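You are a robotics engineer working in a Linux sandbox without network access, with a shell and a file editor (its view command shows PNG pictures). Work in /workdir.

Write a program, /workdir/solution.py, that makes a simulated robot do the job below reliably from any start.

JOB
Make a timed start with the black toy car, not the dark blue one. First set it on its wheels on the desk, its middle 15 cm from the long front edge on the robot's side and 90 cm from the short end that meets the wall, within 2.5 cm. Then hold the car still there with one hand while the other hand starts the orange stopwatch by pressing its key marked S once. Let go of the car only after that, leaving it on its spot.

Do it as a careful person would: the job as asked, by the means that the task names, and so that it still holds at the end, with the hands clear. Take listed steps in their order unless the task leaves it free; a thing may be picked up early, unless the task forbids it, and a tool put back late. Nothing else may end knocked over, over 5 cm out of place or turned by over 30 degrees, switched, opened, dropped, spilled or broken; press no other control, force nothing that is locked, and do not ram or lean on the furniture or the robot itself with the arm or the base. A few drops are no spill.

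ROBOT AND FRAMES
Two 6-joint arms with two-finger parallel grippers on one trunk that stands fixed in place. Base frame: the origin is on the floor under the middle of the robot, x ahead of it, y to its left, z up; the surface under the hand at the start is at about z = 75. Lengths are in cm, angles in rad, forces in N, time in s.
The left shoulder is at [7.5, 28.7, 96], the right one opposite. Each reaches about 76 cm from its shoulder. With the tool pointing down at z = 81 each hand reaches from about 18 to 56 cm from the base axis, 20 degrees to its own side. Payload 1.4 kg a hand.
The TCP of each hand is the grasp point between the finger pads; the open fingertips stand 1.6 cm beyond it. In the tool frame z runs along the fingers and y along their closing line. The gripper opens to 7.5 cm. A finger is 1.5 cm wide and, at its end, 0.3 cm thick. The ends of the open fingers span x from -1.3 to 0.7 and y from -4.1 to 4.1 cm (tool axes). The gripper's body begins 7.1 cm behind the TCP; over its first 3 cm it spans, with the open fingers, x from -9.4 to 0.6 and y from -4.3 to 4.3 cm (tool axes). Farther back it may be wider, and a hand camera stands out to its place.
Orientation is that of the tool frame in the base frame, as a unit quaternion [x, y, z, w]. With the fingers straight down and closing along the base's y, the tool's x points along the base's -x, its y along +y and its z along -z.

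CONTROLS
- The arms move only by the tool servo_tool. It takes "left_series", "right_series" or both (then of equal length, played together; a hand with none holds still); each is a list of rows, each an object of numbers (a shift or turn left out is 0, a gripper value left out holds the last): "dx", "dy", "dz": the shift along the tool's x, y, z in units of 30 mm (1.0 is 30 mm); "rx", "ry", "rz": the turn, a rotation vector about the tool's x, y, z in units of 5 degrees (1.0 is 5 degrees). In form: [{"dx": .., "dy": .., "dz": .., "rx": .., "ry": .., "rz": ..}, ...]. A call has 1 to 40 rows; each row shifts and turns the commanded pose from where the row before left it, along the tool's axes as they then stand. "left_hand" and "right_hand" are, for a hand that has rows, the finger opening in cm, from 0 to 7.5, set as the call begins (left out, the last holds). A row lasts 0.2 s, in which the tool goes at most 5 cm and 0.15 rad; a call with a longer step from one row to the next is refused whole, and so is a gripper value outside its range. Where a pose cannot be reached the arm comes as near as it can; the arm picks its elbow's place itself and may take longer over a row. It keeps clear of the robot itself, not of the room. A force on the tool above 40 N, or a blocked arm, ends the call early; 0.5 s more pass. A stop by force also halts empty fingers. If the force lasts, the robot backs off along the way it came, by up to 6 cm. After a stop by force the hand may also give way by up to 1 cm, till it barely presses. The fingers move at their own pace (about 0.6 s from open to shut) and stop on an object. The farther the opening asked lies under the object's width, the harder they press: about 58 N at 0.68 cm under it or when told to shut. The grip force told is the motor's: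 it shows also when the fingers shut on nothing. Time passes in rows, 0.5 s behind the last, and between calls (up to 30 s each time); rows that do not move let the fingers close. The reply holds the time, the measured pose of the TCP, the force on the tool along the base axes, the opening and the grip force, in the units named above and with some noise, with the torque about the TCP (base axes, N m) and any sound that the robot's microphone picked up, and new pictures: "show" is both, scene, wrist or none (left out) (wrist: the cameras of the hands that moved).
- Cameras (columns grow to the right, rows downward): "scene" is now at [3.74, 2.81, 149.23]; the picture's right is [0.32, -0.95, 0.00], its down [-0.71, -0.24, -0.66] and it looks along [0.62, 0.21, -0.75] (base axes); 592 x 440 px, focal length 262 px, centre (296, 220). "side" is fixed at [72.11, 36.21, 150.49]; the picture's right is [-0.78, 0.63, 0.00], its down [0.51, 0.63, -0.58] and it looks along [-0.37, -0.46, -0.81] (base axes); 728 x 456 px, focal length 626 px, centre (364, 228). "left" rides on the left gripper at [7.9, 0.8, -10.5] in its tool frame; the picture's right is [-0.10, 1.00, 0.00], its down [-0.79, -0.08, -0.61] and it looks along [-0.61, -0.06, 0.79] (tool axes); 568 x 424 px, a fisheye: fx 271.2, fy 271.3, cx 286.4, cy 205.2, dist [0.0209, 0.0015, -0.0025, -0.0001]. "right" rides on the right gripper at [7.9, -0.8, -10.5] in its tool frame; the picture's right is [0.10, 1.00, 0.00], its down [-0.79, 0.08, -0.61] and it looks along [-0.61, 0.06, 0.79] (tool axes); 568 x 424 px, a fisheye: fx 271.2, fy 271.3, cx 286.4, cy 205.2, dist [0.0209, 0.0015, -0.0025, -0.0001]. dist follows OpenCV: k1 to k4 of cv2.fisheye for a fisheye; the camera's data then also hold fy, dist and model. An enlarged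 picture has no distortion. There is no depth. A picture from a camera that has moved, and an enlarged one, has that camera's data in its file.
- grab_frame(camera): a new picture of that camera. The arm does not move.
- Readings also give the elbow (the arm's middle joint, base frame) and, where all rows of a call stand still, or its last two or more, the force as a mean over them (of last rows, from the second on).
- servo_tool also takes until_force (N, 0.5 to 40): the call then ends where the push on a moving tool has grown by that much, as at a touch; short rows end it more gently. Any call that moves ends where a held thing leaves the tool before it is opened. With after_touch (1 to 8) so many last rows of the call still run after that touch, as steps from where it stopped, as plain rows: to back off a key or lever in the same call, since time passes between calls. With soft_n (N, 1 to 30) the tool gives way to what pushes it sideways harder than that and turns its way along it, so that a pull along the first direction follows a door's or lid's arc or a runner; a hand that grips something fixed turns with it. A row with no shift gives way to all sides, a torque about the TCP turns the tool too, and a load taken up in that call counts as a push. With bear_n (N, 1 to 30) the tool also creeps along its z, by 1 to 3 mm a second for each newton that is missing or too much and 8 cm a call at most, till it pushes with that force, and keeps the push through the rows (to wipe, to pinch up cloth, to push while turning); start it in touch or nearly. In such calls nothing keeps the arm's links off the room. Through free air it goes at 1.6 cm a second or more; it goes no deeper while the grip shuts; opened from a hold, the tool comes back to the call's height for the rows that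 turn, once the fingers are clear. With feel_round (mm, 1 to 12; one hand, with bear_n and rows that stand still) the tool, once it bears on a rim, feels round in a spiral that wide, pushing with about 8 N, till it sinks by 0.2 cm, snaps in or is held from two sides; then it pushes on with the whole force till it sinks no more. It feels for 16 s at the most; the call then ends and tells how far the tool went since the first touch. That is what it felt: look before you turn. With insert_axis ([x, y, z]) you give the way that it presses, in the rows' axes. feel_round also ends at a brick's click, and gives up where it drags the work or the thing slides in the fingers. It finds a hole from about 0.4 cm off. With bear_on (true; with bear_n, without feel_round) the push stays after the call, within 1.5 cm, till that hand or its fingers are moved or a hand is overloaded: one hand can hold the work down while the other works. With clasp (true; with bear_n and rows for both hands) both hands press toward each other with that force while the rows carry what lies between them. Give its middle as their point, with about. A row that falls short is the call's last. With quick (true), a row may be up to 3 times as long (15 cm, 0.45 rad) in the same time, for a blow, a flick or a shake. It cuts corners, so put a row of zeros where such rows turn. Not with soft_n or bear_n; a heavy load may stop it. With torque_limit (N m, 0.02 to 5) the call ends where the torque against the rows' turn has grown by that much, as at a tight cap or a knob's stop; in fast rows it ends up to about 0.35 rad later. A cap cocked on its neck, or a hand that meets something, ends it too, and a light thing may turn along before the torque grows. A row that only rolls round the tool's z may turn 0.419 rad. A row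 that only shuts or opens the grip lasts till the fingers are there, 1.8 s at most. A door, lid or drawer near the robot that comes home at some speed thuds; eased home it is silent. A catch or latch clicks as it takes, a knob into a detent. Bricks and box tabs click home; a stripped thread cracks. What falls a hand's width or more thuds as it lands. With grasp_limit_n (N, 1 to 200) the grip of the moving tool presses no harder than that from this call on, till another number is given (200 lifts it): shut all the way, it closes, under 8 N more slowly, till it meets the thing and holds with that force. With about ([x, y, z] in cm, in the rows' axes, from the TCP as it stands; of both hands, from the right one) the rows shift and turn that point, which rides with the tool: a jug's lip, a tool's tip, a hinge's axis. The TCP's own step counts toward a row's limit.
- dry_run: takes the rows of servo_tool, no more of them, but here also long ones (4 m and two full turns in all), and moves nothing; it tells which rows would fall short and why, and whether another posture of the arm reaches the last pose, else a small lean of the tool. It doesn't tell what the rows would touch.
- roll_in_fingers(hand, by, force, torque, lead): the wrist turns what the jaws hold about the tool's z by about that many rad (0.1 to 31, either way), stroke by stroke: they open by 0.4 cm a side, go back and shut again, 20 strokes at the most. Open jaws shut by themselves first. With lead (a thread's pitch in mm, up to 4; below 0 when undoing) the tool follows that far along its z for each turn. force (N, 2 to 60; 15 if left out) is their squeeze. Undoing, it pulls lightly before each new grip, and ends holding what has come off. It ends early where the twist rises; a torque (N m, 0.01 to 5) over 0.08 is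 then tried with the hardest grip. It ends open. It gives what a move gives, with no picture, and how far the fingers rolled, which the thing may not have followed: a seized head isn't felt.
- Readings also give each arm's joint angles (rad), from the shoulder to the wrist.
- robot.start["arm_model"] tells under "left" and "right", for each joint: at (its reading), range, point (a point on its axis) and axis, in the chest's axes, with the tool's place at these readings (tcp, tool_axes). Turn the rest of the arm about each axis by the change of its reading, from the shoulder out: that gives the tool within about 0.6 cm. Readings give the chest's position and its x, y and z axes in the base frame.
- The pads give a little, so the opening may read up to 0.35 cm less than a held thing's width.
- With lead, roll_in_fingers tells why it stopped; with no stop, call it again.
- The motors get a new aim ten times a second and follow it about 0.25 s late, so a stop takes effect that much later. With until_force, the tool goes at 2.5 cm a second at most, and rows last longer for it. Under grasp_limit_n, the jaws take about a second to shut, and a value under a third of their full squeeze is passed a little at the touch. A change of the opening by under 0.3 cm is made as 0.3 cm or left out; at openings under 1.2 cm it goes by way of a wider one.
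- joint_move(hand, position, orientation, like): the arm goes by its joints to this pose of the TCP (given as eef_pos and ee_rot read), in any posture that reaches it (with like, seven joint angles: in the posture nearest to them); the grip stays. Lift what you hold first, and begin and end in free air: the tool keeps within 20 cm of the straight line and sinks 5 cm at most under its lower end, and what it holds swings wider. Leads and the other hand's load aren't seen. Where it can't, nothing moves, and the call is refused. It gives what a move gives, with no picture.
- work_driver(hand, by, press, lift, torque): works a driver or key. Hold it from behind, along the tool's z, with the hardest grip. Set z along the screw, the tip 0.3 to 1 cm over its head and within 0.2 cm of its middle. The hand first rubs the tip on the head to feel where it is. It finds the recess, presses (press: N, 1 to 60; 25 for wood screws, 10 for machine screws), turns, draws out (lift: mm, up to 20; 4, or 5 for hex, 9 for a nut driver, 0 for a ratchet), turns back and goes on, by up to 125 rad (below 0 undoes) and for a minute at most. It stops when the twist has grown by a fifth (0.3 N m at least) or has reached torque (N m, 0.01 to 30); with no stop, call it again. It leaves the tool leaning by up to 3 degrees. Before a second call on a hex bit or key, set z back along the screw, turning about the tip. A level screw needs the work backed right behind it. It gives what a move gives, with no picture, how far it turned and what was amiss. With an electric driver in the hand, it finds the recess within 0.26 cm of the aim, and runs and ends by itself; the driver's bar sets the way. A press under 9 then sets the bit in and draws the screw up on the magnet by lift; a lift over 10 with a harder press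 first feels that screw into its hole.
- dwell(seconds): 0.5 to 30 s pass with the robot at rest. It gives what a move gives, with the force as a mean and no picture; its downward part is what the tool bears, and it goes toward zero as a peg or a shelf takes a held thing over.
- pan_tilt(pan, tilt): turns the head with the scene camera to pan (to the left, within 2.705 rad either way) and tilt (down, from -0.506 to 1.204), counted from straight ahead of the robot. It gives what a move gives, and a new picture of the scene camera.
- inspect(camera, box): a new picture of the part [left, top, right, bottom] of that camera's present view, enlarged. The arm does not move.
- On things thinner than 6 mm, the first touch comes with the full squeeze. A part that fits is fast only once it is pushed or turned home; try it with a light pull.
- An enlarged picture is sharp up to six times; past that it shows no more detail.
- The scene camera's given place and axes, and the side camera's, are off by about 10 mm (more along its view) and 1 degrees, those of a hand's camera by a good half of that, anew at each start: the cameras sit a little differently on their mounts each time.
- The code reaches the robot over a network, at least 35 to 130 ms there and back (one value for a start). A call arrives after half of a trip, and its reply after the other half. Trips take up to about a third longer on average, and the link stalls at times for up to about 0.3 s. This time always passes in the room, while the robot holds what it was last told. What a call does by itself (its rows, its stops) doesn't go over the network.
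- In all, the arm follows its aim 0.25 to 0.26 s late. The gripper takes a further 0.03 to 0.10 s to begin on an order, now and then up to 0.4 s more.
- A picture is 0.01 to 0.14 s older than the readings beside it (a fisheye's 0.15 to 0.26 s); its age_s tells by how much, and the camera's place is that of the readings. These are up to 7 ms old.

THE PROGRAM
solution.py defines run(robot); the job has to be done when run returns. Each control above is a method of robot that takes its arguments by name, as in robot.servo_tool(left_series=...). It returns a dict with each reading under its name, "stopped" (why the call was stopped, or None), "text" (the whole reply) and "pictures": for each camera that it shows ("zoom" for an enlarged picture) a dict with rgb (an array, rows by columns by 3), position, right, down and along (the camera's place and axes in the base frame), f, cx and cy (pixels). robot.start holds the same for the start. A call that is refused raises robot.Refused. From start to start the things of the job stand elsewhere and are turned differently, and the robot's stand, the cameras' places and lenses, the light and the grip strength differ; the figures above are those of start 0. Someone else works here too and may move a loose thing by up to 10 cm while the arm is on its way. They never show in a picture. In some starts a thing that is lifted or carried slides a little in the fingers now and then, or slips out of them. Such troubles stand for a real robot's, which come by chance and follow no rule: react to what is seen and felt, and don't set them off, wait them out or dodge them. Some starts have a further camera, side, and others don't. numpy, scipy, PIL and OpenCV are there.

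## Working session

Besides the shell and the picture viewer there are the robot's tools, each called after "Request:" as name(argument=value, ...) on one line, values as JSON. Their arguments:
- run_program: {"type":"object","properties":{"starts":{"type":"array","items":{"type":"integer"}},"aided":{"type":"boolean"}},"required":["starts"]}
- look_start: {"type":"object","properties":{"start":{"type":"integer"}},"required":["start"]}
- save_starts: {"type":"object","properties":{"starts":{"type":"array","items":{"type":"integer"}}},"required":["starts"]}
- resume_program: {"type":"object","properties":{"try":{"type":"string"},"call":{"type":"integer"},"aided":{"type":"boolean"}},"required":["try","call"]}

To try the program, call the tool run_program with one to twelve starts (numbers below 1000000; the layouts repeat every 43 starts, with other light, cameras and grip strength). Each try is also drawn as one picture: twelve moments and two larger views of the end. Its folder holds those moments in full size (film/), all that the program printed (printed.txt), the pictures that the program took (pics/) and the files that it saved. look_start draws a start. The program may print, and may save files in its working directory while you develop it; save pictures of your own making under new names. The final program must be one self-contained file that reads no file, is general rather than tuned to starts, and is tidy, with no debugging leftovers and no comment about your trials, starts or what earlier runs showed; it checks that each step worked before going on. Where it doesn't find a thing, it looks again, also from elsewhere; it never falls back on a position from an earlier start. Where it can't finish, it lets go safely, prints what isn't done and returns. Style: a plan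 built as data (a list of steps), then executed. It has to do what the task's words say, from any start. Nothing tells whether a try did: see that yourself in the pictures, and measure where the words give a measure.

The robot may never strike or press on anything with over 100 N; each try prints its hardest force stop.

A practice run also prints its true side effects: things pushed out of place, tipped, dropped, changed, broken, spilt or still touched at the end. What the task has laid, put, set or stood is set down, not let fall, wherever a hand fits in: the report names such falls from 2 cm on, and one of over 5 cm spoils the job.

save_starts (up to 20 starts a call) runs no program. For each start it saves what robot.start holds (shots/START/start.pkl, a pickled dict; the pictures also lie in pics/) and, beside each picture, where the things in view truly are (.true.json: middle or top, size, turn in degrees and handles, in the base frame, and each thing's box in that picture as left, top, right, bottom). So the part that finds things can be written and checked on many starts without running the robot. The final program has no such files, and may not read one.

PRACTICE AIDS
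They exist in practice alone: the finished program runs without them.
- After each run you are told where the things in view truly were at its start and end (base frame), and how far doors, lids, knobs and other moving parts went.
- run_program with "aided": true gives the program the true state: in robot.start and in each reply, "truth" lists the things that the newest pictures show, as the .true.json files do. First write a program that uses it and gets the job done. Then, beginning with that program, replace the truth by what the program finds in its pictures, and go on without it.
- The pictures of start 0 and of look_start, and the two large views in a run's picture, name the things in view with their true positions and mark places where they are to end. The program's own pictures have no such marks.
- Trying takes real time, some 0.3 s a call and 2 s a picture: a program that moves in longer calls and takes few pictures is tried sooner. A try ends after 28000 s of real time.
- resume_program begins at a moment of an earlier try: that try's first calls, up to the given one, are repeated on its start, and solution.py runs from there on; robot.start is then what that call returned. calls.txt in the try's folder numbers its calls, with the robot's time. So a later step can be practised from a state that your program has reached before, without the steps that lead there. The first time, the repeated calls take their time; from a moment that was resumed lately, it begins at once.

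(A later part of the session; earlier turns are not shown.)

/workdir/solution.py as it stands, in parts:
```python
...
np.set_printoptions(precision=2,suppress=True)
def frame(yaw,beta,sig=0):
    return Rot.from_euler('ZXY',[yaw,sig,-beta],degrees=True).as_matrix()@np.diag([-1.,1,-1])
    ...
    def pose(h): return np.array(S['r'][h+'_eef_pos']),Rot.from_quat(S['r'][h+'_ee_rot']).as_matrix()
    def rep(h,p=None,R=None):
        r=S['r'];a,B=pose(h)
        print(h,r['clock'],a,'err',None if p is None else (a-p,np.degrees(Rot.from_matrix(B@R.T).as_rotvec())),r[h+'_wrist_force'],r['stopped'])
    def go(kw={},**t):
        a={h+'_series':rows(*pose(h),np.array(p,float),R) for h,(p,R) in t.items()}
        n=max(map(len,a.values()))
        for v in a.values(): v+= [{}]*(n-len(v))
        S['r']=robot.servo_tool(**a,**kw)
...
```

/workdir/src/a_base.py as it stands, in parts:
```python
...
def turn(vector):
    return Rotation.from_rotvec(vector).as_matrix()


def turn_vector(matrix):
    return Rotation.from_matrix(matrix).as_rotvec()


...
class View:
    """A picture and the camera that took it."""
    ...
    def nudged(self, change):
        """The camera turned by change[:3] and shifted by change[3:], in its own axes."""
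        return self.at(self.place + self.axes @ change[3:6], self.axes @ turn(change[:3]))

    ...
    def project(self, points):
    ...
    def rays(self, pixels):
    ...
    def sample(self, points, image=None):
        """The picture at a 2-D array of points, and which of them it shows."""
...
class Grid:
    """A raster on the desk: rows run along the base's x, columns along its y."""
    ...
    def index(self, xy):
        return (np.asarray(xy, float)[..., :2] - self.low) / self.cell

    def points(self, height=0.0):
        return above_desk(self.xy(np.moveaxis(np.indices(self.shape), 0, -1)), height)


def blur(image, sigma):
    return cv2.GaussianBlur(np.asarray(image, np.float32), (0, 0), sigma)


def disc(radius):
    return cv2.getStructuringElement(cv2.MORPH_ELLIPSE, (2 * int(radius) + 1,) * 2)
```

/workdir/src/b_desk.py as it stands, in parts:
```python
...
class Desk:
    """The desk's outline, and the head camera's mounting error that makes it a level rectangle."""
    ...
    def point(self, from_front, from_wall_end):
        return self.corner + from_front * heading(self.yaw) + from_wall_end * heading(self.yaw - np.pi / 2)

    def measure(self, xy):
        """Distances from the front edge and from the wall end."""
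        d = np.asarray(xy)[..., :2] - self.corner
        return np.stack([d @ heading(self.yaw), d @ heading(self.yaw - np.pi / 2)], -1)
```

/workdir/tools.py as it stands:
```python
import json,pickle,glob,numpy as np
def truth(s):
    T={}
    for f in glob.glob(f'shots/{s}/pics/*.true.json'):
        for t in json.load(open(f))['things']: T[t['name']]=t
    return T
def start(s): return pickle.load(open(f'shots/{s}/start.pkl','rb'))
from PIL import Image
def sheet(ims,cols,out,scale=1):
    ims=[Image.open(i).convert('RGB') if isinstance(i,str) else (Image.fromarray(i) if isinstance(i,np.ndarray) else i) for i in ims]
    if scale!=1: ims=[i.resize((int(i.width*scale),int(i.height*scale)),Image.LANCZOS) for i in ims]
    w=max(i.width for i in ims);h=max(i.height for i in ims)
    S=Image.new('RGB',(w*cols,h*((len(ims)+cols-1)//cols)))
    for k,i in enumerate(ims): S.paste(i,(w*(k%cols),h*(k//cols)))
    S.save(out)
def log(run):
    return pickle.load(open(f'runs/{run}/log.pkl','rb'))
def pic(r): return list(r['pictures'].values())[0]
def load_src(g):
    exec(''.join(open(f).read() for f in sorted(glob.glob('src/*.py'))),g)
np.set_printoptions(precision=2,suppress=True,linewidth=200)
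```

```bash
cd /workdir; cat > t1.py <<'E'
from tools import *
import time
load_src(globals())
ims=[]
for s in [14,20]:
    LL=log(f'005_start{s}');L=dict(LL)
    views=[View(pic(L[n])) for n in 'lmr']
    d=Desk(views)
    g=Grid([15,-125],[115,100],0.25)
    for i,v in enumerate(views):
        v=v.nudged(d.mount)
        im,ok=v.sample(g.points()); im=(im*ok[...,None]).astype(np.uint8)
        for e,px in d.dbg[3].items():
            for q in g.index(v.hit(px[i])): cv2.circle(im,(int(round(q[1])),int(round(q[0]))),0,(0,255,0))
        for a,b in [(0,0),(0,183),(75.7,0),(75.7,183),(15,90)]:
            q=g.index(d.point(a,b)); cv2.circle(im,(int(round(q[1])),int(round(q[0]))),3,(255,0,255))
        ims.append(im[::-1,::-1])
    print(L['tile']['truth'][:2])
sheet([ims[i] for i in (0,3,1,4)],2,'v/a.png')
E
python3 t1.py
```

```text
[{'name': 'black toy car', 'centre': [72.2, -23.5, 76.2], 'size': [7.6, 3.0, 1.6], 'yaw': -62.0, 'tilt': 0, 'foot_top_z': [75.3, 77.0]}, {'name': 'oak desk', 'centre': [67.9, -13.5, 37.5], 'size': [75.7, 183.0, 75.0], 'yaw': 0.0, 'tilt': 0, 'foot_top_z': [0.0, 75.0]}]
[{'name': 'black toy car', 'centre': [76.3, -12.6, 76.2], 'size': [7.6, 3.0, 1.6], 'yaw': -62.0, 'tilt': 0, 'foot_top_z': [75.3, 77.0]}, {'name': 'oak desk', 'centre': [67.9, -13.5, 37.5], 'size': [75.7, 183.0, 75.0], 'yaw': 0.0, 'tilt': 0, 'foot_top_z': [0.0, 75.0]}]
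```

View /workdir/v/a.png

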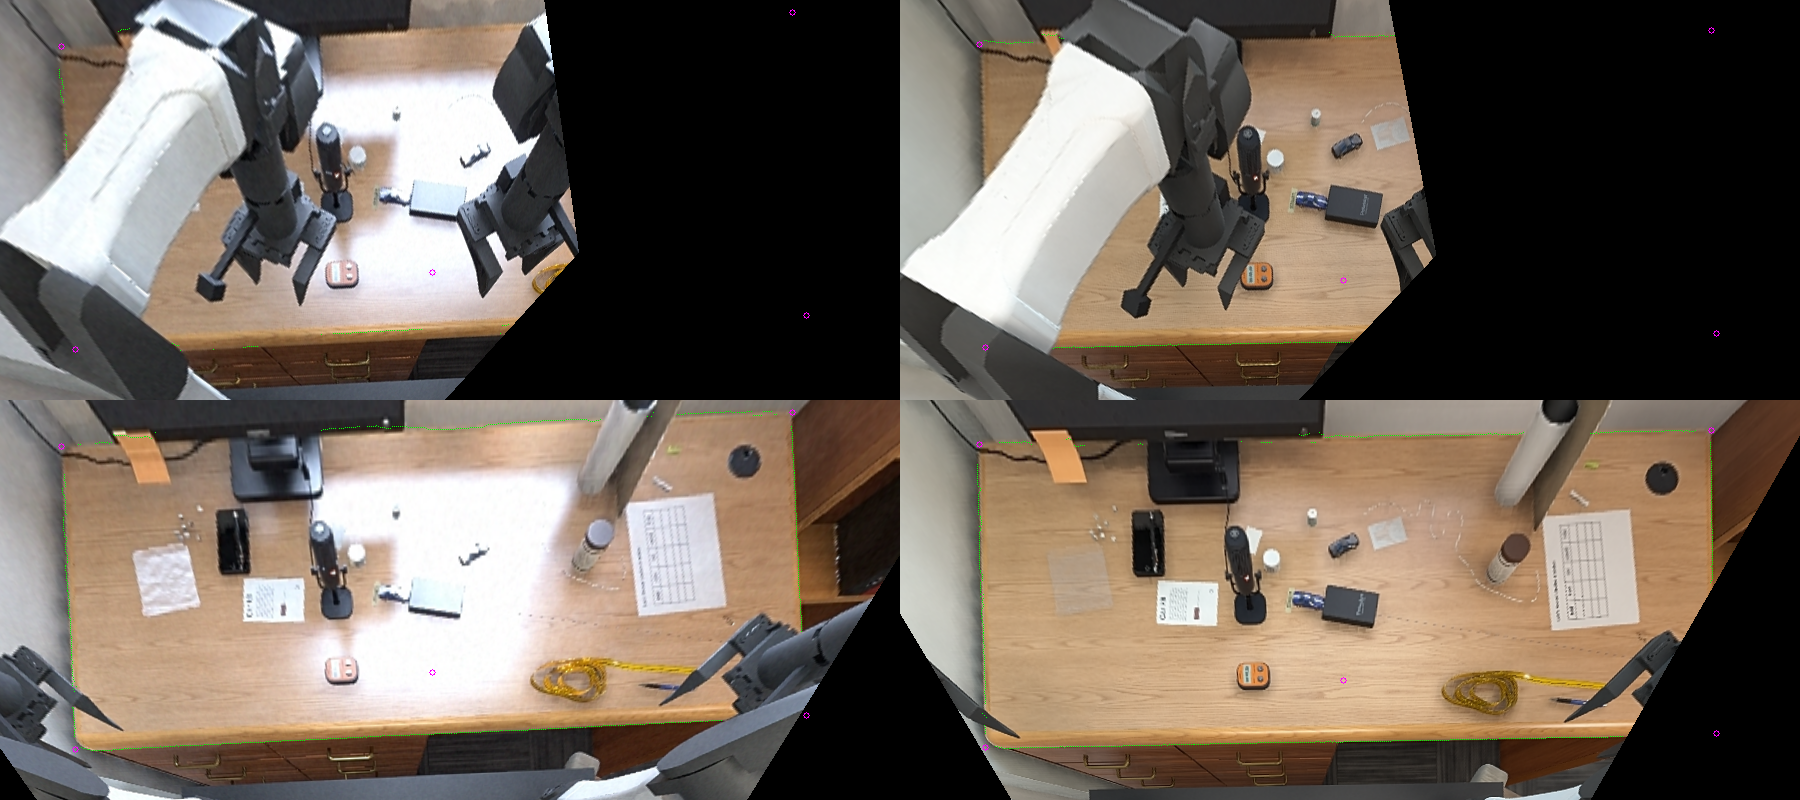

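```bash
cd /workdir; cat > t1.py <<'E'
from tools import *
load_src(globals())
sift=cv2.SIFT_create()
for s in [7,14,18,30,15,20]:
    LL=log(f'005_start{s}');L=dict(LL)
    V=[View(pic(L[n])) for n in 'mlr']+[View(L['start']['pictures']['scene'])]
    K=[sift.detectAndCompute(cv2.cvtColor(v.rgb,cv2.COLOR_RGB2GRAY),None) for v in V]
    M=[]
    for j in (1,2,3):
        m=[a for a,b in cv2.BFMatcher().knnMatch(K[0][1],K[j][1],2) if a.distance<.75*b.distance]
        a=np.array([K[0][0][x.queryIdx].pt for x in m])-.25;b=np.array([K[j][0][x.trainIdx].pt for x in m])-.25
        A=V[0].hit(a);ok=(np.linalg.norm(V[j].project(A)-b,axis=1)<15)&(A[:,0]>25)&(A[:,0]<110)
        M.append((j,a[ok],b[ok]))
    def cam(v,p): return v.nudged(p)
    def wor(v,p): return v.at(v.place+p[3:6],turn(p[:3])@v.axes)
    out=[]
    for f in (cam,wor):
        res=lambda p:np.r_[np.concatenate([(f(V[j],p).project(f(V[0],p).hit(a))-b).ravel() for j,a,b in M]),p[:3]/.03,p[3:]/2]
        r=least_squares(res,np.zeros(6),loss='cauchy',f_scale=.5); out+=[f.__name__,np.median(abs(res(np.zeros(6)))).round(2),np.median(abs(r.fun)).round(2),np.degrees(r.x[:3]),r.x[3:]]
    print(s,[len(a) for j,a,b in M],*out)
E
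python3 t1.py
```

```text
7 [17, 22, 29] cam 0.57 0.36 [-0.73 -0.01 -0.45] [-0.1  -0.67  0.62] wor 0.57 0.43 [-2.68 -0.52  1.34] [0.   0.   0.11]
14 [10, 18, 19] cam 2.26 0.42 [-1.19  0.75  0.01] [ 0.43  0.59 -0.8 ] wor 2.26 0.64 [ -0.21 -14.5   15.69] [0.   0.   0.16]
18 [15, 9, 21] cam 1.6 0.3 [ 0.83  0.75 -0.13] [ 0.93 -0.21 -0.1 ] wor 1.6 0.49 [-0.61  8.4  10.57] [ 0.    0.   -2.05]
30 [12, 11, 20] cam 0.96 0.4 [-0.33 -0.23 -0.14] [ 0.32  0.57 -0.19] wor 0.96 0.65 [ 0.1  -5.07  2.52] [0.  0.  1.9]
15 [13, 10, 13] cam 1.46 0.32 [-1.05  0.24  0.78] [0.15 0.35 0.65] wor 1.46 0.74 [ 3.33 -9.77 -1.64] [ 0.   0.  -0.7]
20 [10, 20, 16] cam 1.77 0.35 [-0.45  0.49  0.01] [ 0.45 -1.55  1.84] wor 1.77 0.62 [-1.05  0.67  5.8 ] [  0.     0.   -12.68]
```

```bash
cd /workdir; cat > t1.py <<'E'
from tools import *
load_src(globals())
ims=[]
def grain(rgb):
    g=np.log(rgb[...,1]+rgb[...,2]*.5+rgb[...,0]*.5+20); b=blur(g,.7)-blur(g,4); return b/np.sqrt(blur(b*b,10)+.004**2)
for s in [14,7]:
    LL=log(f'005_start{s}');L=dict(LL)
    d=Desk([View(pic(L[n])) for n in 'lmr'])
    g=Grid([45,-55],[90,5],0.1);P=g.points()
    acc=np.zeros(g.shape);W=np.zeros(g.shape)+1e-6
    for n,r in LL:
        if n=='tile':
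            im,ok=View(pic(r)).nudged(d.mount).sample(P); acc+=grain(im)*ok;W+=ok
    v=View(pic(L['car4'])); im,ok=v.sample(P)
    v=View(pic(L['car8'])); im2,ok2=v.sample(P)
    ims+=[np.clip(128+50*a,0,255).astype(np.uint8)[::-1,::-1] for a in (acc/W,grain(im)*ok,grain(im2)*ok2)]
sheet(ims,3,'v/a.png')
E
python3 t1.py
```

```text
(no output)
```

View /workdir/v/a.png

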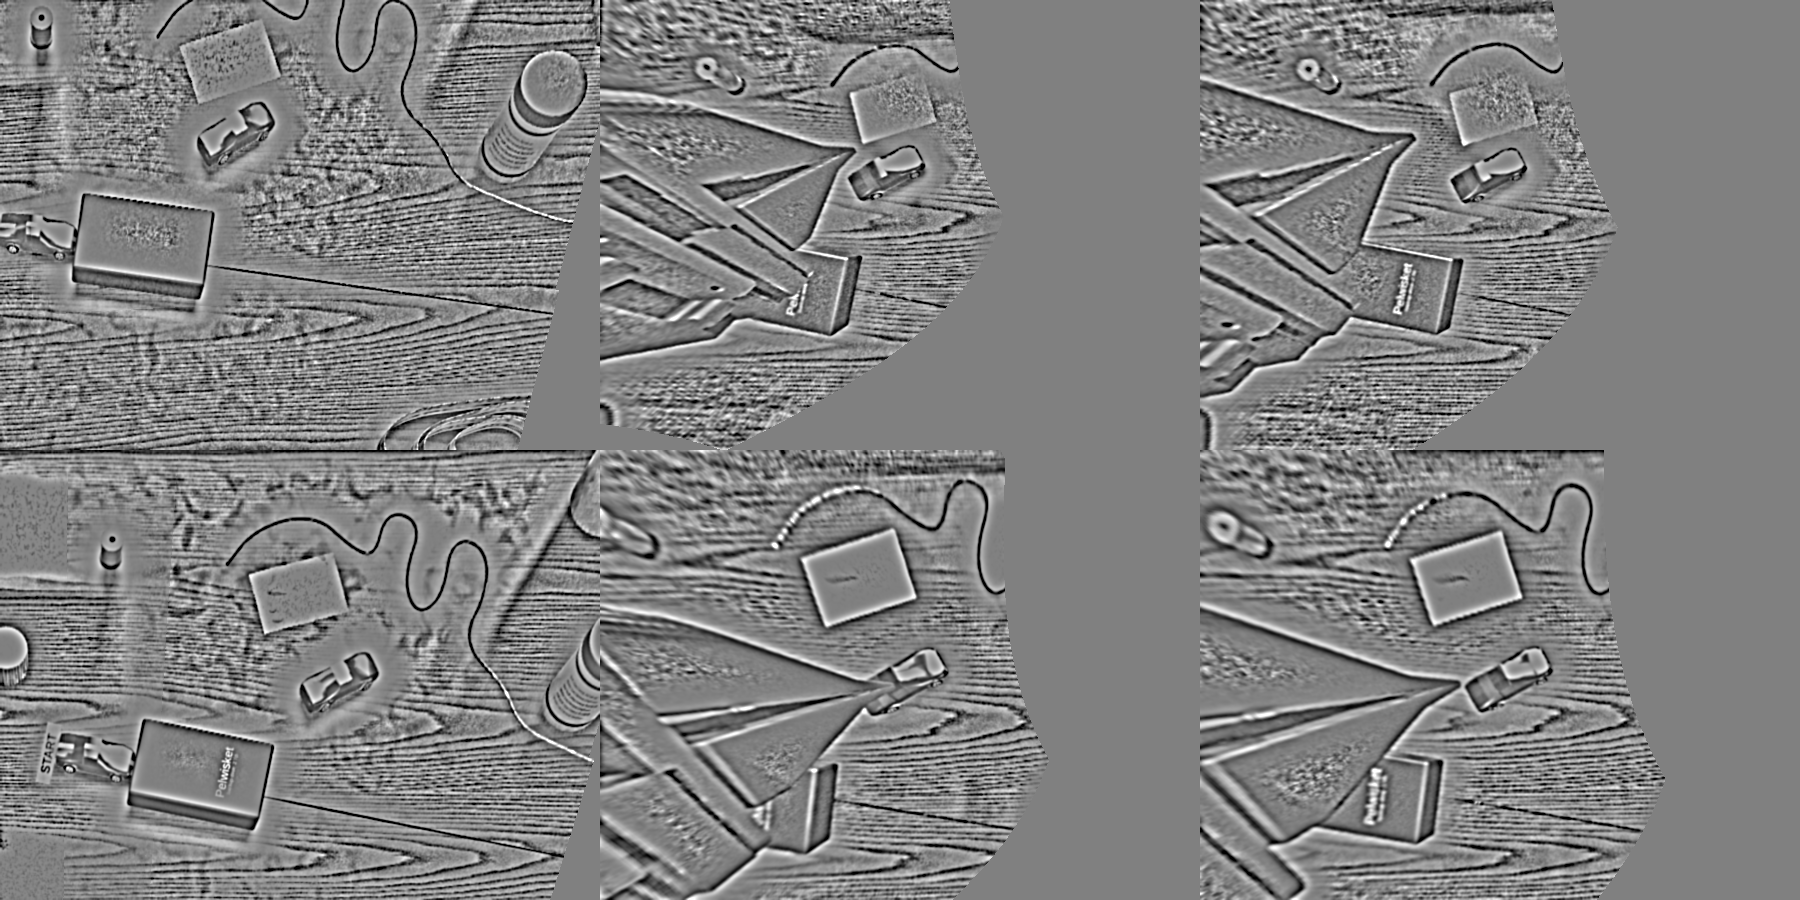

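```bash
cd /workdir; cat > src/c_map.py <<'E'


# ---------------------------------------------------------------- a map of the wood grain

def bare_desk(view):
    """Pixels that show neither a dark thing nor the rim of one."""
    red = blur(view.rgb[..., 0], 1.0)
    dark = (red < 0.5 * np.percentile(red, 75)).astype(np.uint8)
    return cv2.dilate(cv2.morphologyEx(dark, cv2.MORPH_OPEN, disc(2)), disc(3)) == 0


def grain(view, points, usable):
    """The fine pattern of the desk at these points with its contrast evened out, and where it holds."""
    shade = np.log(view.rgb.astype(np.float32) @ np.float32([0.5, 1.0, 0.5]) + 20)
    washed_out = blur(view.rgb[..., 1] > 251, 2.0) > 0.5
    values, seen = view.sample(points, np.dstack([shade, usable & ~washed_out]))
    valid = (seen & (values[..., 1] > 0.99)).astype(np.float32)

    def mean(image, sigma):
        return blur(image * valid, sigma) / (blur(valid, sigma) + 1e-6)

    band = mean(values[..., 0], 0.8) - mean(values[..., 0], 5.0)
    return band / np.sqrt(mean(band ** 2, 5.0) + 0.008 ** 2) * valid, valid


class GrainMap:
    """The desk top as the head camera sees it; a hand camera finds its own place on it."""

    PATCH = 18  # half a patch, in cells

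    def __init__(self, views, low, high):
        self.grid = Grid(low, high, 0.1)
        self.points = self.grid.points()
        self.total = np.zeros(self.grid.shape, np.float32)
        self.weight = np.full(self.grid.shape, 1e-3, np.float32)
        for view in views:
            self.add(view, bare_desk(view))

    def add(self, view, usable):
        pattern, valid = grain(view, self.points, usable)
        if view.dist is not None:
            valid *= self._sharp(view, self.points)
        weight = valid * blur(valid, 6.0) ** 4
        self.total += pattern * weight
        self.weight += weight
        self.pattern = self.total / self.weight

    @staticmethod
    def _sharp(view, points):
        """Where a pixel of a hand camera is still fine enough to show the grain."""
        return ((points - view.place) ** 2).sum(-1) / (view.place[2] - DESK_Z) < 0.22 * view.focal[0]

    def _correlate(self, view, usable, search):
        """Desk points in a view and, for each, how well it fits the map at each shift."""
        half, span = self.PATCH, int(round(search / self.grid.cell))
        foot = self.grid.index(view.place).astype(int)
        low = np.clip(foot - 300, span, np.array(self.grid.shape) - span - 4 * half)
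        high = np.clip(foot + 300, low + 4 * half, np.array(self.grid.shape) - span)
        pattern, valid = grain(view, self.points[low[0]:high[0], low[1]:high[1]], usable)
        cover = cv2.blur(valid * (self.weight[low[0]:high[0], low[1]:high[1]] > 0.01), (2 * half + 1,) * 2)
        spots, scores = [], []
        for i in range(half, len(valid) - half, 20):
            for j in range(half, valid.shape[1] - half, 20):
                if cover[i, j] > 0.7:
                    a, b = low + [i, j]
                    area = self.pattern[a - half - span:a + half + span + 1, b - half - span:b + half + span + 1]
                    patch = pattern[i - half:i + half + 1, j - half:j + half + 1]
                    scores.append(cv2.matchTemplate(area, patch, cv2.TM_CCORR) / patch.size)
                    spots.append(self.points[a, b])
        return np.array(spots), np.array(scores)

    @staticmethod
    def _motion(view, spots, spread):
        """How the desk points of a view shift with each column of spread."""
        pixels = view.project(spots)
        return np.stack([(view.nudged(1e-2 * c).hit(pixels) - spots)[:, :2] / 1e-2 for c in spread.T], -1)

    def _vote(self, view, usable, spread, search, rng):
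        """The change of the camera's pose that most patches agree on."""
        spots, scores = self._correlate(view, usable, search)
        if len(spots) < 8:
            return np.zeros(6)
        count, span = len(spots), scores.shape[1] // 2
        motion = self._motion(view, spots, spread) / self.grid.cell
        flat = scores.reshape(count, -1)
        shifts = np.column_stack(np.unravel_index(flat.argmax(1), scores.shape[1:])) - span
        votes = ndimage.maximum_filter(np.maximum(scores, 0), (1, 3, 5)) / (flat.std(1)[:, None, None] + 0.02)
        votes = votes ** 2
        chance = votes.max((1, 2)).astype(float) ** 2 + 1e-9
        picks = rng.choice(count, (2500, 3), p=chance / chance.sum())
        a, b = motion[picks].reshape(-1, 6, 6), shifts[picks].reshape(-1, 6, 1)
        trials = np.linalg.solve(a.transpose(0, 2, 1) @ a + 2 * np.eye(6), a.transpose(0, 2, 1) @ b)[..., 0]
        for scatter in (1.0, 0.6, 0.4, 0.0):
            at = np.rint(trials @ motion.reshape(-1, 6).T).astype(int).reshape(-1, count, 2) + span
            inside = np.all((at >= 0) & (at <= 2 * span), -1)
            at = np.clip(at, 0, 2 * span)
            merit = (votes[np.arange(count), at[..., 0], at[..., 1]] * inside).sum(1) - (trials ** 2).sum(1)
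            best = trials[np.argsort(-merit)[:10]]
            rows = motion.reshape(-1, 6)
            jitter = np.linalg.cholesky(np.linalg.inv(rows.T @ rows / count + np.eye(6)))
            trials = np.vstack([best, np.repeat(best, 80, 0) + scatter * rng.normal(size=(800, 6)) @ jitter.T])
        return best[0]

    def _polish(self, view, usable, spread, so_far):
        """A least-squares step from the nearest peaks; also how well the view fits and is pinned down."""
        spots, scores = self._correlate(view, usable, 0.5)
        if len(spots) < 8:
            return np.zeros(6), 0.0, np.eye(6)
        motion = self._motion(view, spots, spread) / self.grid.cell
        index = np.arange(len(spots))
        steps = np.arange(-4, 5)
        near = scores[:, 1:-1, 1:-1] - 0.004 * (steps[:, None] ** 2 + steps ** 2)
        i, j = np.array(np.unravel_index(near.reshape(len(spots), -1).argmax(1), (9, 9))) + 1

        def s(di, dj):
            return scores[index, i + di, j + dj].astype(float)

        slope = np.column_stack([s(1, 0) - s(-1, 0), s(0, 1) - s(0, -1)]) / 2
        cross = (s(1, -1) + s(-1, 1) - s(1, 1) - s(-1, -1)) / 4
        curve = np.stack([2 * s(0, 0) - s(1, 0) - s(-1, 0), cross, cross, 2 * s(0, 0) - s(0, 1) - s(0, -1)], -1)
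        sharpness, axes = np.linalg.eigh(curve.reshape(-1, 2, 2))
        sharpness, axes = np.maximum(sharpness, 1e-4), axes.transpose(0, 2, 1)
        shift = np.einsum("nij,nj->ni", axes, np.column_stack([i, j]) - 5.0)
        shift += np.clip(np.einsum("nij,nj->ni", axes, slope) / sharpness, -2, 2)
        trust = 6 * np.sqrt(sharpness * np.clip((s(0, 0)[:, None] - 0.12) / 0.3, 0, 1))
        a, b = (axes @ motion * trust[..., None]).reshape(-1, 6), (shift * trust).ravel()
        step = np.zeros(6)
        for _ in range(6):
            w = np.repeat(1 / (1 + ((a @ step - b) ** 2).reshape(-1, 2).sum(1)), 2)
            normal = a.T @ (a * w[:, None]) + np.eye(6)
            step = np.linalg.solve(normal, a.T @ (w * b) - so_far)
        return step, float(scores[:, 5, 5].sum() / np.sqrt(len(spots))), normal

    def locate(self, view, usable, spread):
        """The view with its camera where it truly is, or None. spread's columns are its likely errors."""
        rng = np.random.default_rng(0)
        below = view.hit(view.centre[None] - [0, 60])
        search = float(np.clip(3 * np.linalg.norm(self._motion(view, below, spread)[0], axis=1).max(), 1.5, 7))
        best = (0.0, None, None)
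        for attempt in range(10):
            x = rng.normal(size=6) * (0.0 if attempt == 0 else 0.8)
            for reach, share in ((search, 1.0), (1.2, 0.5)):
                x += share * self._vote(view.nudged(spread @ x), usable, spread * share, reach, rng)
            for _ in range(5):
                step, fit, normal = self._polish(view.nudged(spread @ x), usable, spread, x)
                x += step
                if fit < 0.8 or np.abs(spread @ step)[3:].max() < 0.02:
                    break
            best = max(best, (fit, x, normal), key=lambda b: b[0])
            if fit > 2.6:
                break
        fit, x, normal = best
        self.dbg = fit, attempt, search, x, None if x is None else np.sqrt(np.diag(spread @ np.linalg.inv(normal) @ spread.T))  #DBG
        return view.nudged(spread @ x) if fit > 0 else None
E
cat > t2.py <<'E'
from tools import *
import time
load_src(globals())
def spread_of(v,tcp,ang,pos):
    r=(v.place-tcp)@v.axes; S=np.zeros((6,6))
    for i in range(3):
        e=np.eye(3)[i]; S[:,i]=np.r_[e,np.cross(e,r)]*ang; S[3+i,3+i]=pos
    return S
OUT={}
for s in [14,7,18,30,15,20]:
    LL=log(f'005_start{s}');L=dict(LL)
    d=Desk([View(pic(L[n])) for n in 'lmr'])
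    t=time.time()
    M=GrainMap([View(pic(r)).nudged(d.mount) for n,r in LL if n in('tile','zcar','zwatch')],[15,-60],[100,45]); print(s,'map %.1fs'%(time.time()-t))
    T=truth(s)['oak desk']; c=np.array(T['centre'][:2])+[-37.85,91.5]
    for n in ['open','goal','goal2','shut','car8','car4','w10','w5']:
        h='left' if n[0]=='w' else 'right'; r=L[n]; v=View(pic(r)); tcp=np.array(r[h+'_eef_pos'])
        t=time.time(); w=M.locate(v,bare_desk(v),spread_of(v,tcp,0.05,1.3))
        E=turn(-d.yaw*UP)@w.axes@v.axes.T; p=w.place+w.axes@v.axes.T@(tcp-v.place); p[:2]=c+d.measure(p)*[1,-1]
        print('  ',n.ljust(5),'%.1fs fit %.2f try %d s %.1f'%(time.time()-t,*M.dbg[:3]),np.degrees(turn_vector(E)),p-tcp,M.dbg[4][3:])
        OUT[s,n]=(E,p-tcp,r[h+'_joint angles'],M.dbg[0])
pickle.dump(OUT,open('loc.pkl','wb'))
E
python3 t2.py
```

```text
14 map 0.6s
   open  0.7s fit 6.21 try 0 s 5.4 [ 0.95 -2.33 -1.38] [ 0.8  -0.28  1.36] [0.02 0.03 0.01]
   goal  0.4s fit 6.13 try 0 s 4.2 [ 0.94 -2.26 -1.51] [ 0.92 -0.06  0.91] [0.02 0.02 0.01]
   goal2 0.5s fit 6.56 try 0 s 4.2 [ 1.44 -2.25 -1.53] [ 0.91 -0.1   1.06] [0.01 0.02 0.01]
   shut  0.5s fit 6.57 try 0 s 5.3 [ 1.39 -2.37 -0.86] [ 0.65 -0.22  1.6 ] [0.02 0.03 0.01]
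   car8  0.5s fit 3.95 try 0 s 5.6 [ 1.51 -2.25 -0.39] [ 0.49 -0.39  1.6 ] [0.03 0.02 0.02]
   car4  0.5s fit 2.74 try 0 s 5.0 [ 1.51 -2.22 -0.48] [ 0.51 -0.49  1.49] [0.03 0.02 0.02]
   w10   0.4s fit 6.46 try 0 s 5.8 [2.75 2.22 0.39] [ 1.05  0.64 -0.7 ] [0.02 0.03 0.01]
   w5    0.5s fit 7.28 try 0 s 5.0 [2.81 2.2  0.22] [ 1.02  0.6  -0.8 ] [0.01 0.02 0.01]
7 map 0.5s
   open  0.5s fit 7.43 try 0 s 5.3 [-1.32  3.06 -1.5 ] [ 0.71 -0.89 -0.19] [0.02 0.03 0.01]
   goal  0.5s fit 6.41 try 0 s 4.2 [-2.25  2.38 -1.38] [ 0.93 -1.09 -0.22] [0.01 0.01 0.01]
   goal2 0.4s fit 6.90 try 0 s 4.2 [-1.72  1.76 -1.31] [ 0.97 -1.75 -0.44] [0.01 0.02 0.01]
   shut  0.6s fit 7.62 try 0 s 5.4 [-0.67  2.57 -0.97] [ 0.91 -1.12 -0.8 ] [0.01 0.02 0.01]
   car8  0.5s fit 5.73 try 0 s 4.9 [ 0.22  2.81 -1.02] [ 1.22 -0.9  -1.02] [0.01 0.02 0.01]
   car4  0.5s fit 5.04 try 0 s 4.5 [ 0.22  2.79 -1.29] [ 1.18 -1.2  -1.1 ] [0.01 0.01 0.01]
   w10   0.4s fit 6.46 try 0 s 5.8 [-0.24 -1.86 -1.05] [0.17 0.48 0.35] [0.03 0.03 0.01]
   w5    0.4s fit 6.75 try 0 s 5.0 [-0.18 -1.89 -1.06] [0.22 0.51 0.2 ] [0.02 0.02 0.01]
18 map 0.5s
   open  0.5s fit 8.89 try 0 s 5.3 [-2.34  2.26  5.15] [ 1.18 -0.88 -0.36] [0.01 0.02 0.01]
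   goal  0.4s fit 7.69 try 0 s 4.2 [-1.9   2.18  5.17] [ 1.62 -1.07 -0.47] [0.01 0.01 0.01]
   goal2 0.4s fit 8.44 try 0 s 4.2 [-1.19  2.46  5.2 ] [ 2.03 -0.24 -0.85] [0.01 0.01 0.01]
   shut  0.6s fit 8.95 try 0 s 5.4 [-2.65  1.91  5.73] [ 1.95  0.16 -0.67] [0.01 0.02 0.01]
   car8  0.5s fit 6.96 try 0 s 5.1 [-3.21  1.81  5.48] [ 2.22  0.17 -0.91] [0.01 0.01 0.01]
   car4  0.5s fit 6.21 try 0 s 4.8 [-3.11  1.81  5.45] [ 2.24  0.01 -0.99] [0.01 0.01 0.01]
   w10   0.5s fit 6.19 try 0 s 5.7 [-1.37 -3.81 -0.52] [0.66 0.51 1.26] [0.03 0.03 0.01]
   w5    0.4s fit 6.61 try 0 s 5.0 [-1.3  -3.83 -0.53] [0.74 0.49 1.15] [0.02 0.02 0.01]
30 map 0.5s
   open  0.5s fit 8.89 try 0 s 5.3 [ 0.18  4.64 -1.95] [ 0.5  -2.28  0.16] [0.01 0.03 0.01]
   goal  0.4s fit 7.67 try 0 s 4.2 [-0.82  4.33 -2.34] [ 1.13 -2.56  0.38] [0.01 0.01 0.01]
   goal2 0.4s fit 7.95 try 0 s 4.2 [-0.65  4.16 -2.37] [ 2.36 -1.97 -0.21] [0.01 0.01 0.01]
   shut  0.5s fit 8.73 try 0 s 5.4 [ 0.57  4.43 -0.97] [ 1.95 -1.71 -0.42] [0.01 0.02 0.01]
   car8  0.4s fit 4.02 try 0 s 7.0 [0.44 4.69 0.47] [ 2.69 -1.7  -1.18] [0.02 0.01 0.01]
   car4  0.4s fit 3.57 try 0 s 7.0 [0.41 4.71 0.25] [ 2.75 -2.01 -1.29] [0.02 0.02 0.02]
   w10   0.5s fit 8.17 try 0 s 5.7 [-1.33  1.84  2.52] [0.08 0.02 0.48] [0.02 0.02 0.01]
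   w5    0.5s fit 8.53 try 0 s 5.0 [-1.25  1.93  2.5 ] [0.16 0.07 0.36] [0.01 0.01 0.01]
15 map 0.5s
   open  0.5s fit 9.08 try 0 s 5.3 [-1.75 -1.4  -0.68] [ 1.19 -0.69  0.49] [0.02 0.03 0.01]
   goal  0.4s fit 8.47 try 0 s 4.2 [-1.72 -1.8  -0.33] [ 1.52 -0.35  0.2 ] [0.01 0.01 0.01]
   goal2 0.4s fit 8.67 try 0 s 4.2 [-0.86 -1.81 -0.2 ] [1.49 0.68 0.3 ] [0.01 0.01 0.01]
   shut  0.5s fit 8.44 try 0 s 5.4 [-0.86 -1.42 -0.37] [1.43 0.58 0.89] [0.01 0.02 0.01]
   car8  0.5s fit 6.80 try 0 s 5.3 [-0.83 -1.26 -0.83] [1.71 0.59 0.83] [0.01 0.02 0.01]
   car4  0.5s fit 5.84 try 0 s 4.9 [-0.89 -1.23 -0.86] [1.78 0.56 0.68] [0.01 0.02 0.01]
   w10   0.5s fit 9.53 try 0 s 5.7 [0.36 2.81 1.26] [0.11 2.04 0.29] [0.02 0.02 0.01]
   w5    0.5s fit 9.44 try 0 s 5.1 [0.49 2.88 1.26] [0.23 2.12 0.16] [0.01 0.02 0.01]
20 map 0.5s
   open  0.5s fit 10.99 try 0 s 5.4 [0.7  0.69 0.22] [ 0.49 -0.59  0.27] [0.01 0.02 0.01]
   goal  0.5s fit 9.83 try 0 s 4.2 [0.54 0.86 0.02] [ 0.7  -0.64  0.12] [0.01 0.01 0.01]
   goal2 0.4s fit 9.10 try 0 s 4.2 [ 0.35  0.6  -0.03] [ 1.3  -0.67  0.01] [0.01 0.01 0.01]
   shut  0.6s fit 10.44 try 0 s 5.4 [0.18 0.37 0.7 ] [ 1.17 -0.53  0.3 ] [0.01 0.01 0.01]
   car8  0.5s fit 7.27 try 0 s 7.0 [-0.73  0.55  0.83] [ 1.54 -0.55  0.02] [0.01 0.01 0.01]
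   car4  0.4s fit 5.74 try 0 s 7.0 [-0.71  0.57  0.64] [ 1.74 -0.95 -0.08] [0.01 0.02 0.01]
   w10   0.6s fit 9.89 try 0 s 5.8 [-0.94 -2.33 -1.23] [1.51 0.36 0.35] [0.02 0.02 0.01]
   w5    0.5s fit 9.36 try 0 s 5.0 [-0.9  -2.26 -1.3 ] [1.55 0.28 0.2 ] [0.01 0.01 0.01]
```

```bash
cd /workdir; cat > exp_head.txt <<'E'

import pickle
np.set_printoptions(precision=2,suppress=True)
Rot=Rotation
def spread_of(v,tcp,ang,pos):
    r=(v.place-tcp)@v.axes; S=np.zeros((6,6))
    for i in range(3):
        e=np.eye(3)[i]; S[:,i]=np.r_[e,np.cross(e,r)]*ang; S[3+i,3+i]=pos
    return S
_f=open('out.txt','w')
def print(*a):
    _f.write(' '.join(map(str,a))+'\n');_f.flush()
E
python3 - <<'E'
import glob
src=''.join(open(f).read() for f in sorted(glob.glob('src/*.py')))
head=open('head.txt').read().replace("        for h,(p,R) in t.items(): rep(h,np.array(p),R)\n","")
head=head[head.index('def frame'):]
body='''    L=[]
    def keep(n,r): L.append((n,r)); pickle.dump(L,open('log.pkl','wb')); return r
    pic=lambda r:list(r['pictures'].values())[0]
    go(left=([20,46,102],frame(48,0)),right=([20,-46,102],frame(-48,0)))
    V=[View(pic(keep(n,robot.pan_tilt(pan=p,tilt=t)))) for n,p,t in [('l',.5,.9),('r',-.55,.9),('m',0,1.0)]]
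    d=Desk(V); H=V[2].nudged(d.mount)
    def zoom(p,k):
        u,w=H.project(np.array(p,float)); a,b=296*H.focal[0]/k,220*H.focal[0]/k
        return robot.inspect(camera='scene',box=[int(u-a),int(w-b),int(u+a),int(w+b)])
    M=GrainMap([View(pic(keep('tile',zoom([*p,75],1050)))).nudged(d.mount) for p in [(38,14),(38,-24),(66,16),(66,-28)]],[15,-60],[100,45])
    T=lambda r,n='black toy car':[t['centre'] for t in r['truth'] if t['name']==n][0]
    cor=np.array(T(robot.start,'oak desk')[:2])+[-37.85,91.5]
    def tomap(p): return np.r_[d.point(p[0]-cor[0],cor[1]-p[1]),p[2]]
    c=tomap(T(robot.start)); w=tomap(T(robot.start,'stopwatch start-stop key')); print(c,w,d.yaw)
    def look(n,**t):
        go(**t); h=list(t)[0]
        S['r']=keep(n,robot.servo_tool(**{h+'_series':[{}]*2},show='wrist'))
    g=w+[-1.2,-20.2,0]
    R=frame(-90,0,35);p=np.array([36,-8,108.])
    go(right=(p,R)); keep('side_open',zoom(p-R[:,2]*4,900))
    R=frame(0,-30)
    go(dict(right_hand=0),right=(p,R)); keep('front_shut',zoom(p-R[:,2]*4,900))
    look('shut',right=(g+[0,-5,10],frame(25,10))); keep('zshut',robot.inspect(camera='right',box=[230,120,340,230]))
    go(dict(right_hand=7.5),right=(g+[0,-5,9],frame(25,10)))
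    look('open',right=(g+[0,-5,10],frame(25,10))); keep('zopen',robot.inspect(camera='right',box=[176,80,396,300]))
    for y,b,s,o in [(-62,25,0,[-4,2,5]),(-30,25,0,[-5,1,3]),(0,30,0,[-5,0,3]),(28,30,0,[-5,-2,2]),(70,20,-10,[-2,-2,4]),(110,-10,-10,[-1,3,4]),(-100,0,15,[0,-2,4]),(-62,20,5,[0,-2,5])]:
        look('car',right=(c+o,frame(y,b,s)))
    go(dict(left_hand=0),left=(w+[0,8,11],frame(-25,15)))
    look('lshut',left=(w+[0,8,10],frame(-25,15)))
    v=View(pic(S['r'])); dark=v.rgb[130:230,250:325,0]<100; r_=np.flatnonzero(dark.sum(1)>1)[0]; px=np.array([250+np.flatnonzero(dark[r_+1]).mean(),130+r_]); print('tip',px)
    tipc=v.rays(px)@v.axes*14.1
    R=frame(-25,15); tgt=w+[0,0,6]
    for hh in (2.5,1.2,1.2,None):
        look('key',left=(tgt,R)); v=View(pic(S['r'])); tcp=pose('left')[0]
        u=M.locate(v,bare_desk(v),spread_of(v,tcp,.05,1.3)); tip=u.place+u.axes@tipc; print('tip-key',tip-w,M.dbg[0])
        if hh: tgt=tcp+(w+[0,0,hh]-tip)
    for i in range(10):
        p,B=pose('left')
        S['r']=keep('press',robot.servo_tool(left_series=rows(p,B,p-[0,0,.35],B),show='wrist')); rep('left')
        v=View(pic(S['r'])); u=M.locate(v,bare_desk(v),spread_of(v,p,.05,1.3)); tip=u.place+u.axes@tipc
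        print('   tip-key',tip-w,[t['now'] for t in S['r']['truth'] if 'start-stop' in t['name']],[l for l in S['r']['text'].splitlines() if not l.startswith(('left','right','chest','head','clock'))],[k for k in S['r'] if k not in robot.start and 'allow' not in k])
    p,B=pose('left')
    S['r']=keep('after',robot.servo_tool(left_series=rows(p,B,p+[0,0,6],B),show='wrist')); print(S['r']['text'][-200:])
    keep('after',robot.inspect(camera='left',box=[176,40,396,260]))
'''
open('solution.py','w').write(src+open('exp_head.txt').read()+head+body)
E
```

```text
(no output)
```

Request:
run_program(starts=[26], aided=true)

```text
start 26: the program ran to its end; ended at 71 s after 58 calls; force stops 0; side effects: none; picture: runs/006_start26/film.png
truly, at the start (base frame, cm): black toy car middle [61.7, -26.3, 76.2], turned -62.0 degrees; oak desk middle [62.9, -13.5, 37.5], turned 0.0 degrees; stopwatch start-stop key middle [41.2, 8.2, 76.8], slid to -0.0 (shut 0.0, open 0.2); stopwatch reset key middle [38.8, 8.2, 76.8], slid to -0.0 (shut 0.0, open 0.2); stopwatch middle [40.0, 10.0, 75.8], turned 0.0 degrees; soft measuring tape middle [35.5, -49.2, 75.7], its own corners [[32.2, -48.9, 75.1], [35.4, -78.0, 75.0], [36.9, -78.2, 75.0], [32.2, -48.9, 76.7]], 57% lying open; microphone mute key middle [56.8, 10.5, 92.5], slid to -0.0 (shut 0.0, open 0.2); microphone head middle [56.8, 10.5, 87.0], turned to -0.0 degrees (shut 0.0, open 35.0); pen middle [32.5, -69.0, 75.5], turned 82.0 degrees; desk microphone middle [56.8, 10.5, 80.0], turned 0.0 degrees; thread middle [47.6, -59.8, 74.8]; blue toy car middle [58.1, -3.7, 76.2], turned -101.0 degrees; portable drive middle [56.2, -13.7, 76.1], turned 79.0 degrees; top right desk drawer middle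 [47.3, 10.5, 61.4], slid to 0.0 (shut 0.0, open 40.0); kit leaflet middle [58.6, 26.0, 75.1], its own corners [[53.0, 18.9, 75.0], [63.5, 18.3, 75.1], [64.2, 33.1, 75.0], [53.7, 33.7, 75.0]], 100% lying open
truly, at the end (base frame, cm): black toy car middle [61.7, -26.3, 76.2], turned -62.0 degrees; oak desk middle [62.9, -13.5, 37.5], turned 0.0 degrees; stopwatch start-stop key middle [41.2, 8.2, 76.8], slid to -0.0 (shut 0.0, open 0.2); stopwatch reset key middle [38.8, 8.2, 76.8], slid to -0.0 (shut 0.0, open 0.2); black car rear left wheel middle [61.5, -23.8, 75.6], turned to 0.0 degrees (shut 0.0, open 360.0); stopwatch middle [40.0, 10.0, 75.8], turned 0.0 degrees; black car front left wheel middle [63.7, -27.9, 75.6], turned to 0.0 degrees (shut 0.0, open 360.0); portable drive middle [55.8, -13.6, 76.1], turned 75.0 degrees; clear wrapper middle [74.9, -23.4, 75.0], its own corners [[73.2, -28.3, 75.0], [79.0, -26.7, 75.0], [76.7, -18.5, 75.0], [70.9, -20.2, 75.0]], 100% lying open; desk microphone middle [56.8, 10.5, 80.0], turned 0.0 degrees; microphone head middle [56.8, 10.5, 87.0], turned to -0.0 degrees (shut 0.0, open 35.0); blue toy car middle [58.1, -3.7, 76.2], turned -101.0 degrees; top right desk drawer middle [47.3, 10.5, 61.4], slid to 0.0 (shut 0.0, open 40.0); microphone mute key middle [56.8, 10.5, 92.5], slid to -0.0 (shut 0.0, open 0.2); white string middle [72.1, -39.6, 75.1]; thread bobbin middle [78.1, -5.0, 75.9], turned 0.0 degrees
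truly, parts that move: stopwatch start-stop key slides from 0 (shut) to 2 (open) mm: -0 at the start, -0 to -0 on the way, -0 at the end; stopwatch reset key slides from 0 (shut) to 2 (open) mm: -0 at the start, -0 to -0 on the way, -0 at the end; microphone mute key slides from 0 (shut) to 2 (open) mm: -0 at the start, -0 to -0 on the way, -0 at the end; microphone head turns from 0 (shut) to 35 (open) degrees: -0 at the start, -0 to -0 on the way, -0 at the end; top right desk drawer slides from 0 (shut) to 400 (open) mm: 0 at the start, 0 to 0 on the way, 0 at the end; blue car front right wheel turns from 0 (shut) to 360 (open) degrees: 2.1 at the start, -2.3 to 2.1 on the way, -2.3 at the end; black car rear right wheel turns from 0 (shut) to 360 (open) degrees: 0 at the start, 0 to 0 on the way, 0 at the end; black car rear left wheel turns from 0 (shut) to 360 (open) degrees: 0 at the start, 0 to 0 on the way, 0 at the end
```

```bash
cd /workdir; cat runs/006_start26/out.txt; python3 -c "
from tools import *
LL=log('006_start26');L=dict(LL)
ims=[pic(L[n])['rgb'] for n in ['side_open','front_shut','zshut','zopen','after']]+[pic([r for n,r in LL if n=='car'][3])['rgb']]
sheet(ims,3,'v/a.png',1)
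"
```

```text
[ 61.77 -25.03  76.2 ] [40.58  9.06 76.8 ] 0.019970285722388237
tip [280.5 172. ]
tip-key [-0.87  2.06  4.61] 6.88738696491799
tip-key [0.13 0.06 2.46] 7.184529036399258
tip-key [ 0.4  -0.22  1.31] 6.271772918371859
tip-key [-0.25  0.05  0.87] 6.846497170748889
left 59.3 [40.69  7.23 78.65] err None [0.3, 1.4, 1.3] None
   tip-key [-0.23  0.03  0.85] [-0.0] [] []
left 60.4 [40.85  7.18 78.47] err None [-1.0, 2.0, 1.3] None
   tip-key [-0.1  -0.06  0.69] [-0.0] [] []
left 61.5 [40.86  7.15 78.4 ] err None [-1.0, 2.1, 3.8] None
   tip-key [-0.08 -0.07  0.6 ] [-0.0] [] []
left 62.6 [40.86  7.15 78.38] err None [-1.0, 1.3, 5.9] None
   tip-key [-0.08 -0.07  0.6 ] [-0.0] [] []
left 63.7 [40.85  7.14 78.35] err None [-0.8, 1.0, 7.8] None
   tip-key [-0.08 -0.08  0.59] [-0.0] [] []
left 64.8 [40.86  7.11 78.33] err None [-2.5, 1.4, 9.8] None
   tip-key [-0.07 -0.08  0.59] [-0.0] [] []
left 65.9 [40.87  7.13 78.31] err None [-2.6, 2.3, 11.0] None
   tip-key [-0.07 -0.08  0.59] [-0.0] [] []
left 67.0 [40.87  7.12 78.29] err None [-1.5, 2.4, 12.9] None
   tip-key [-0.06 -0.09  0.58] [-0.0] [] []
left 68.2 [40.89  7.15 78.27] err None [-2.7, 1.4, 14.1] None
   tip-key [-0.06 -0.09  0.58] [-0.0] [] []
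left 69.3 [40.89  7.14 78.25] err None [-3.2, 1.7, 16.5] None
   tip-key [-0.05 -0.09  0.57] [-0.0] [] []
, 109.49]
left joints allow a turn about the tool's z of: [2.269, -1.92]
chest position: [0.0, -0.0, 95.99]
chest axes: [[1.0, 0.0, 0.0], [0.0, 1.0, 0.0], [0.0, 0.0, 1.0]]
head pan, tilt: [0.002, 1.0]
```

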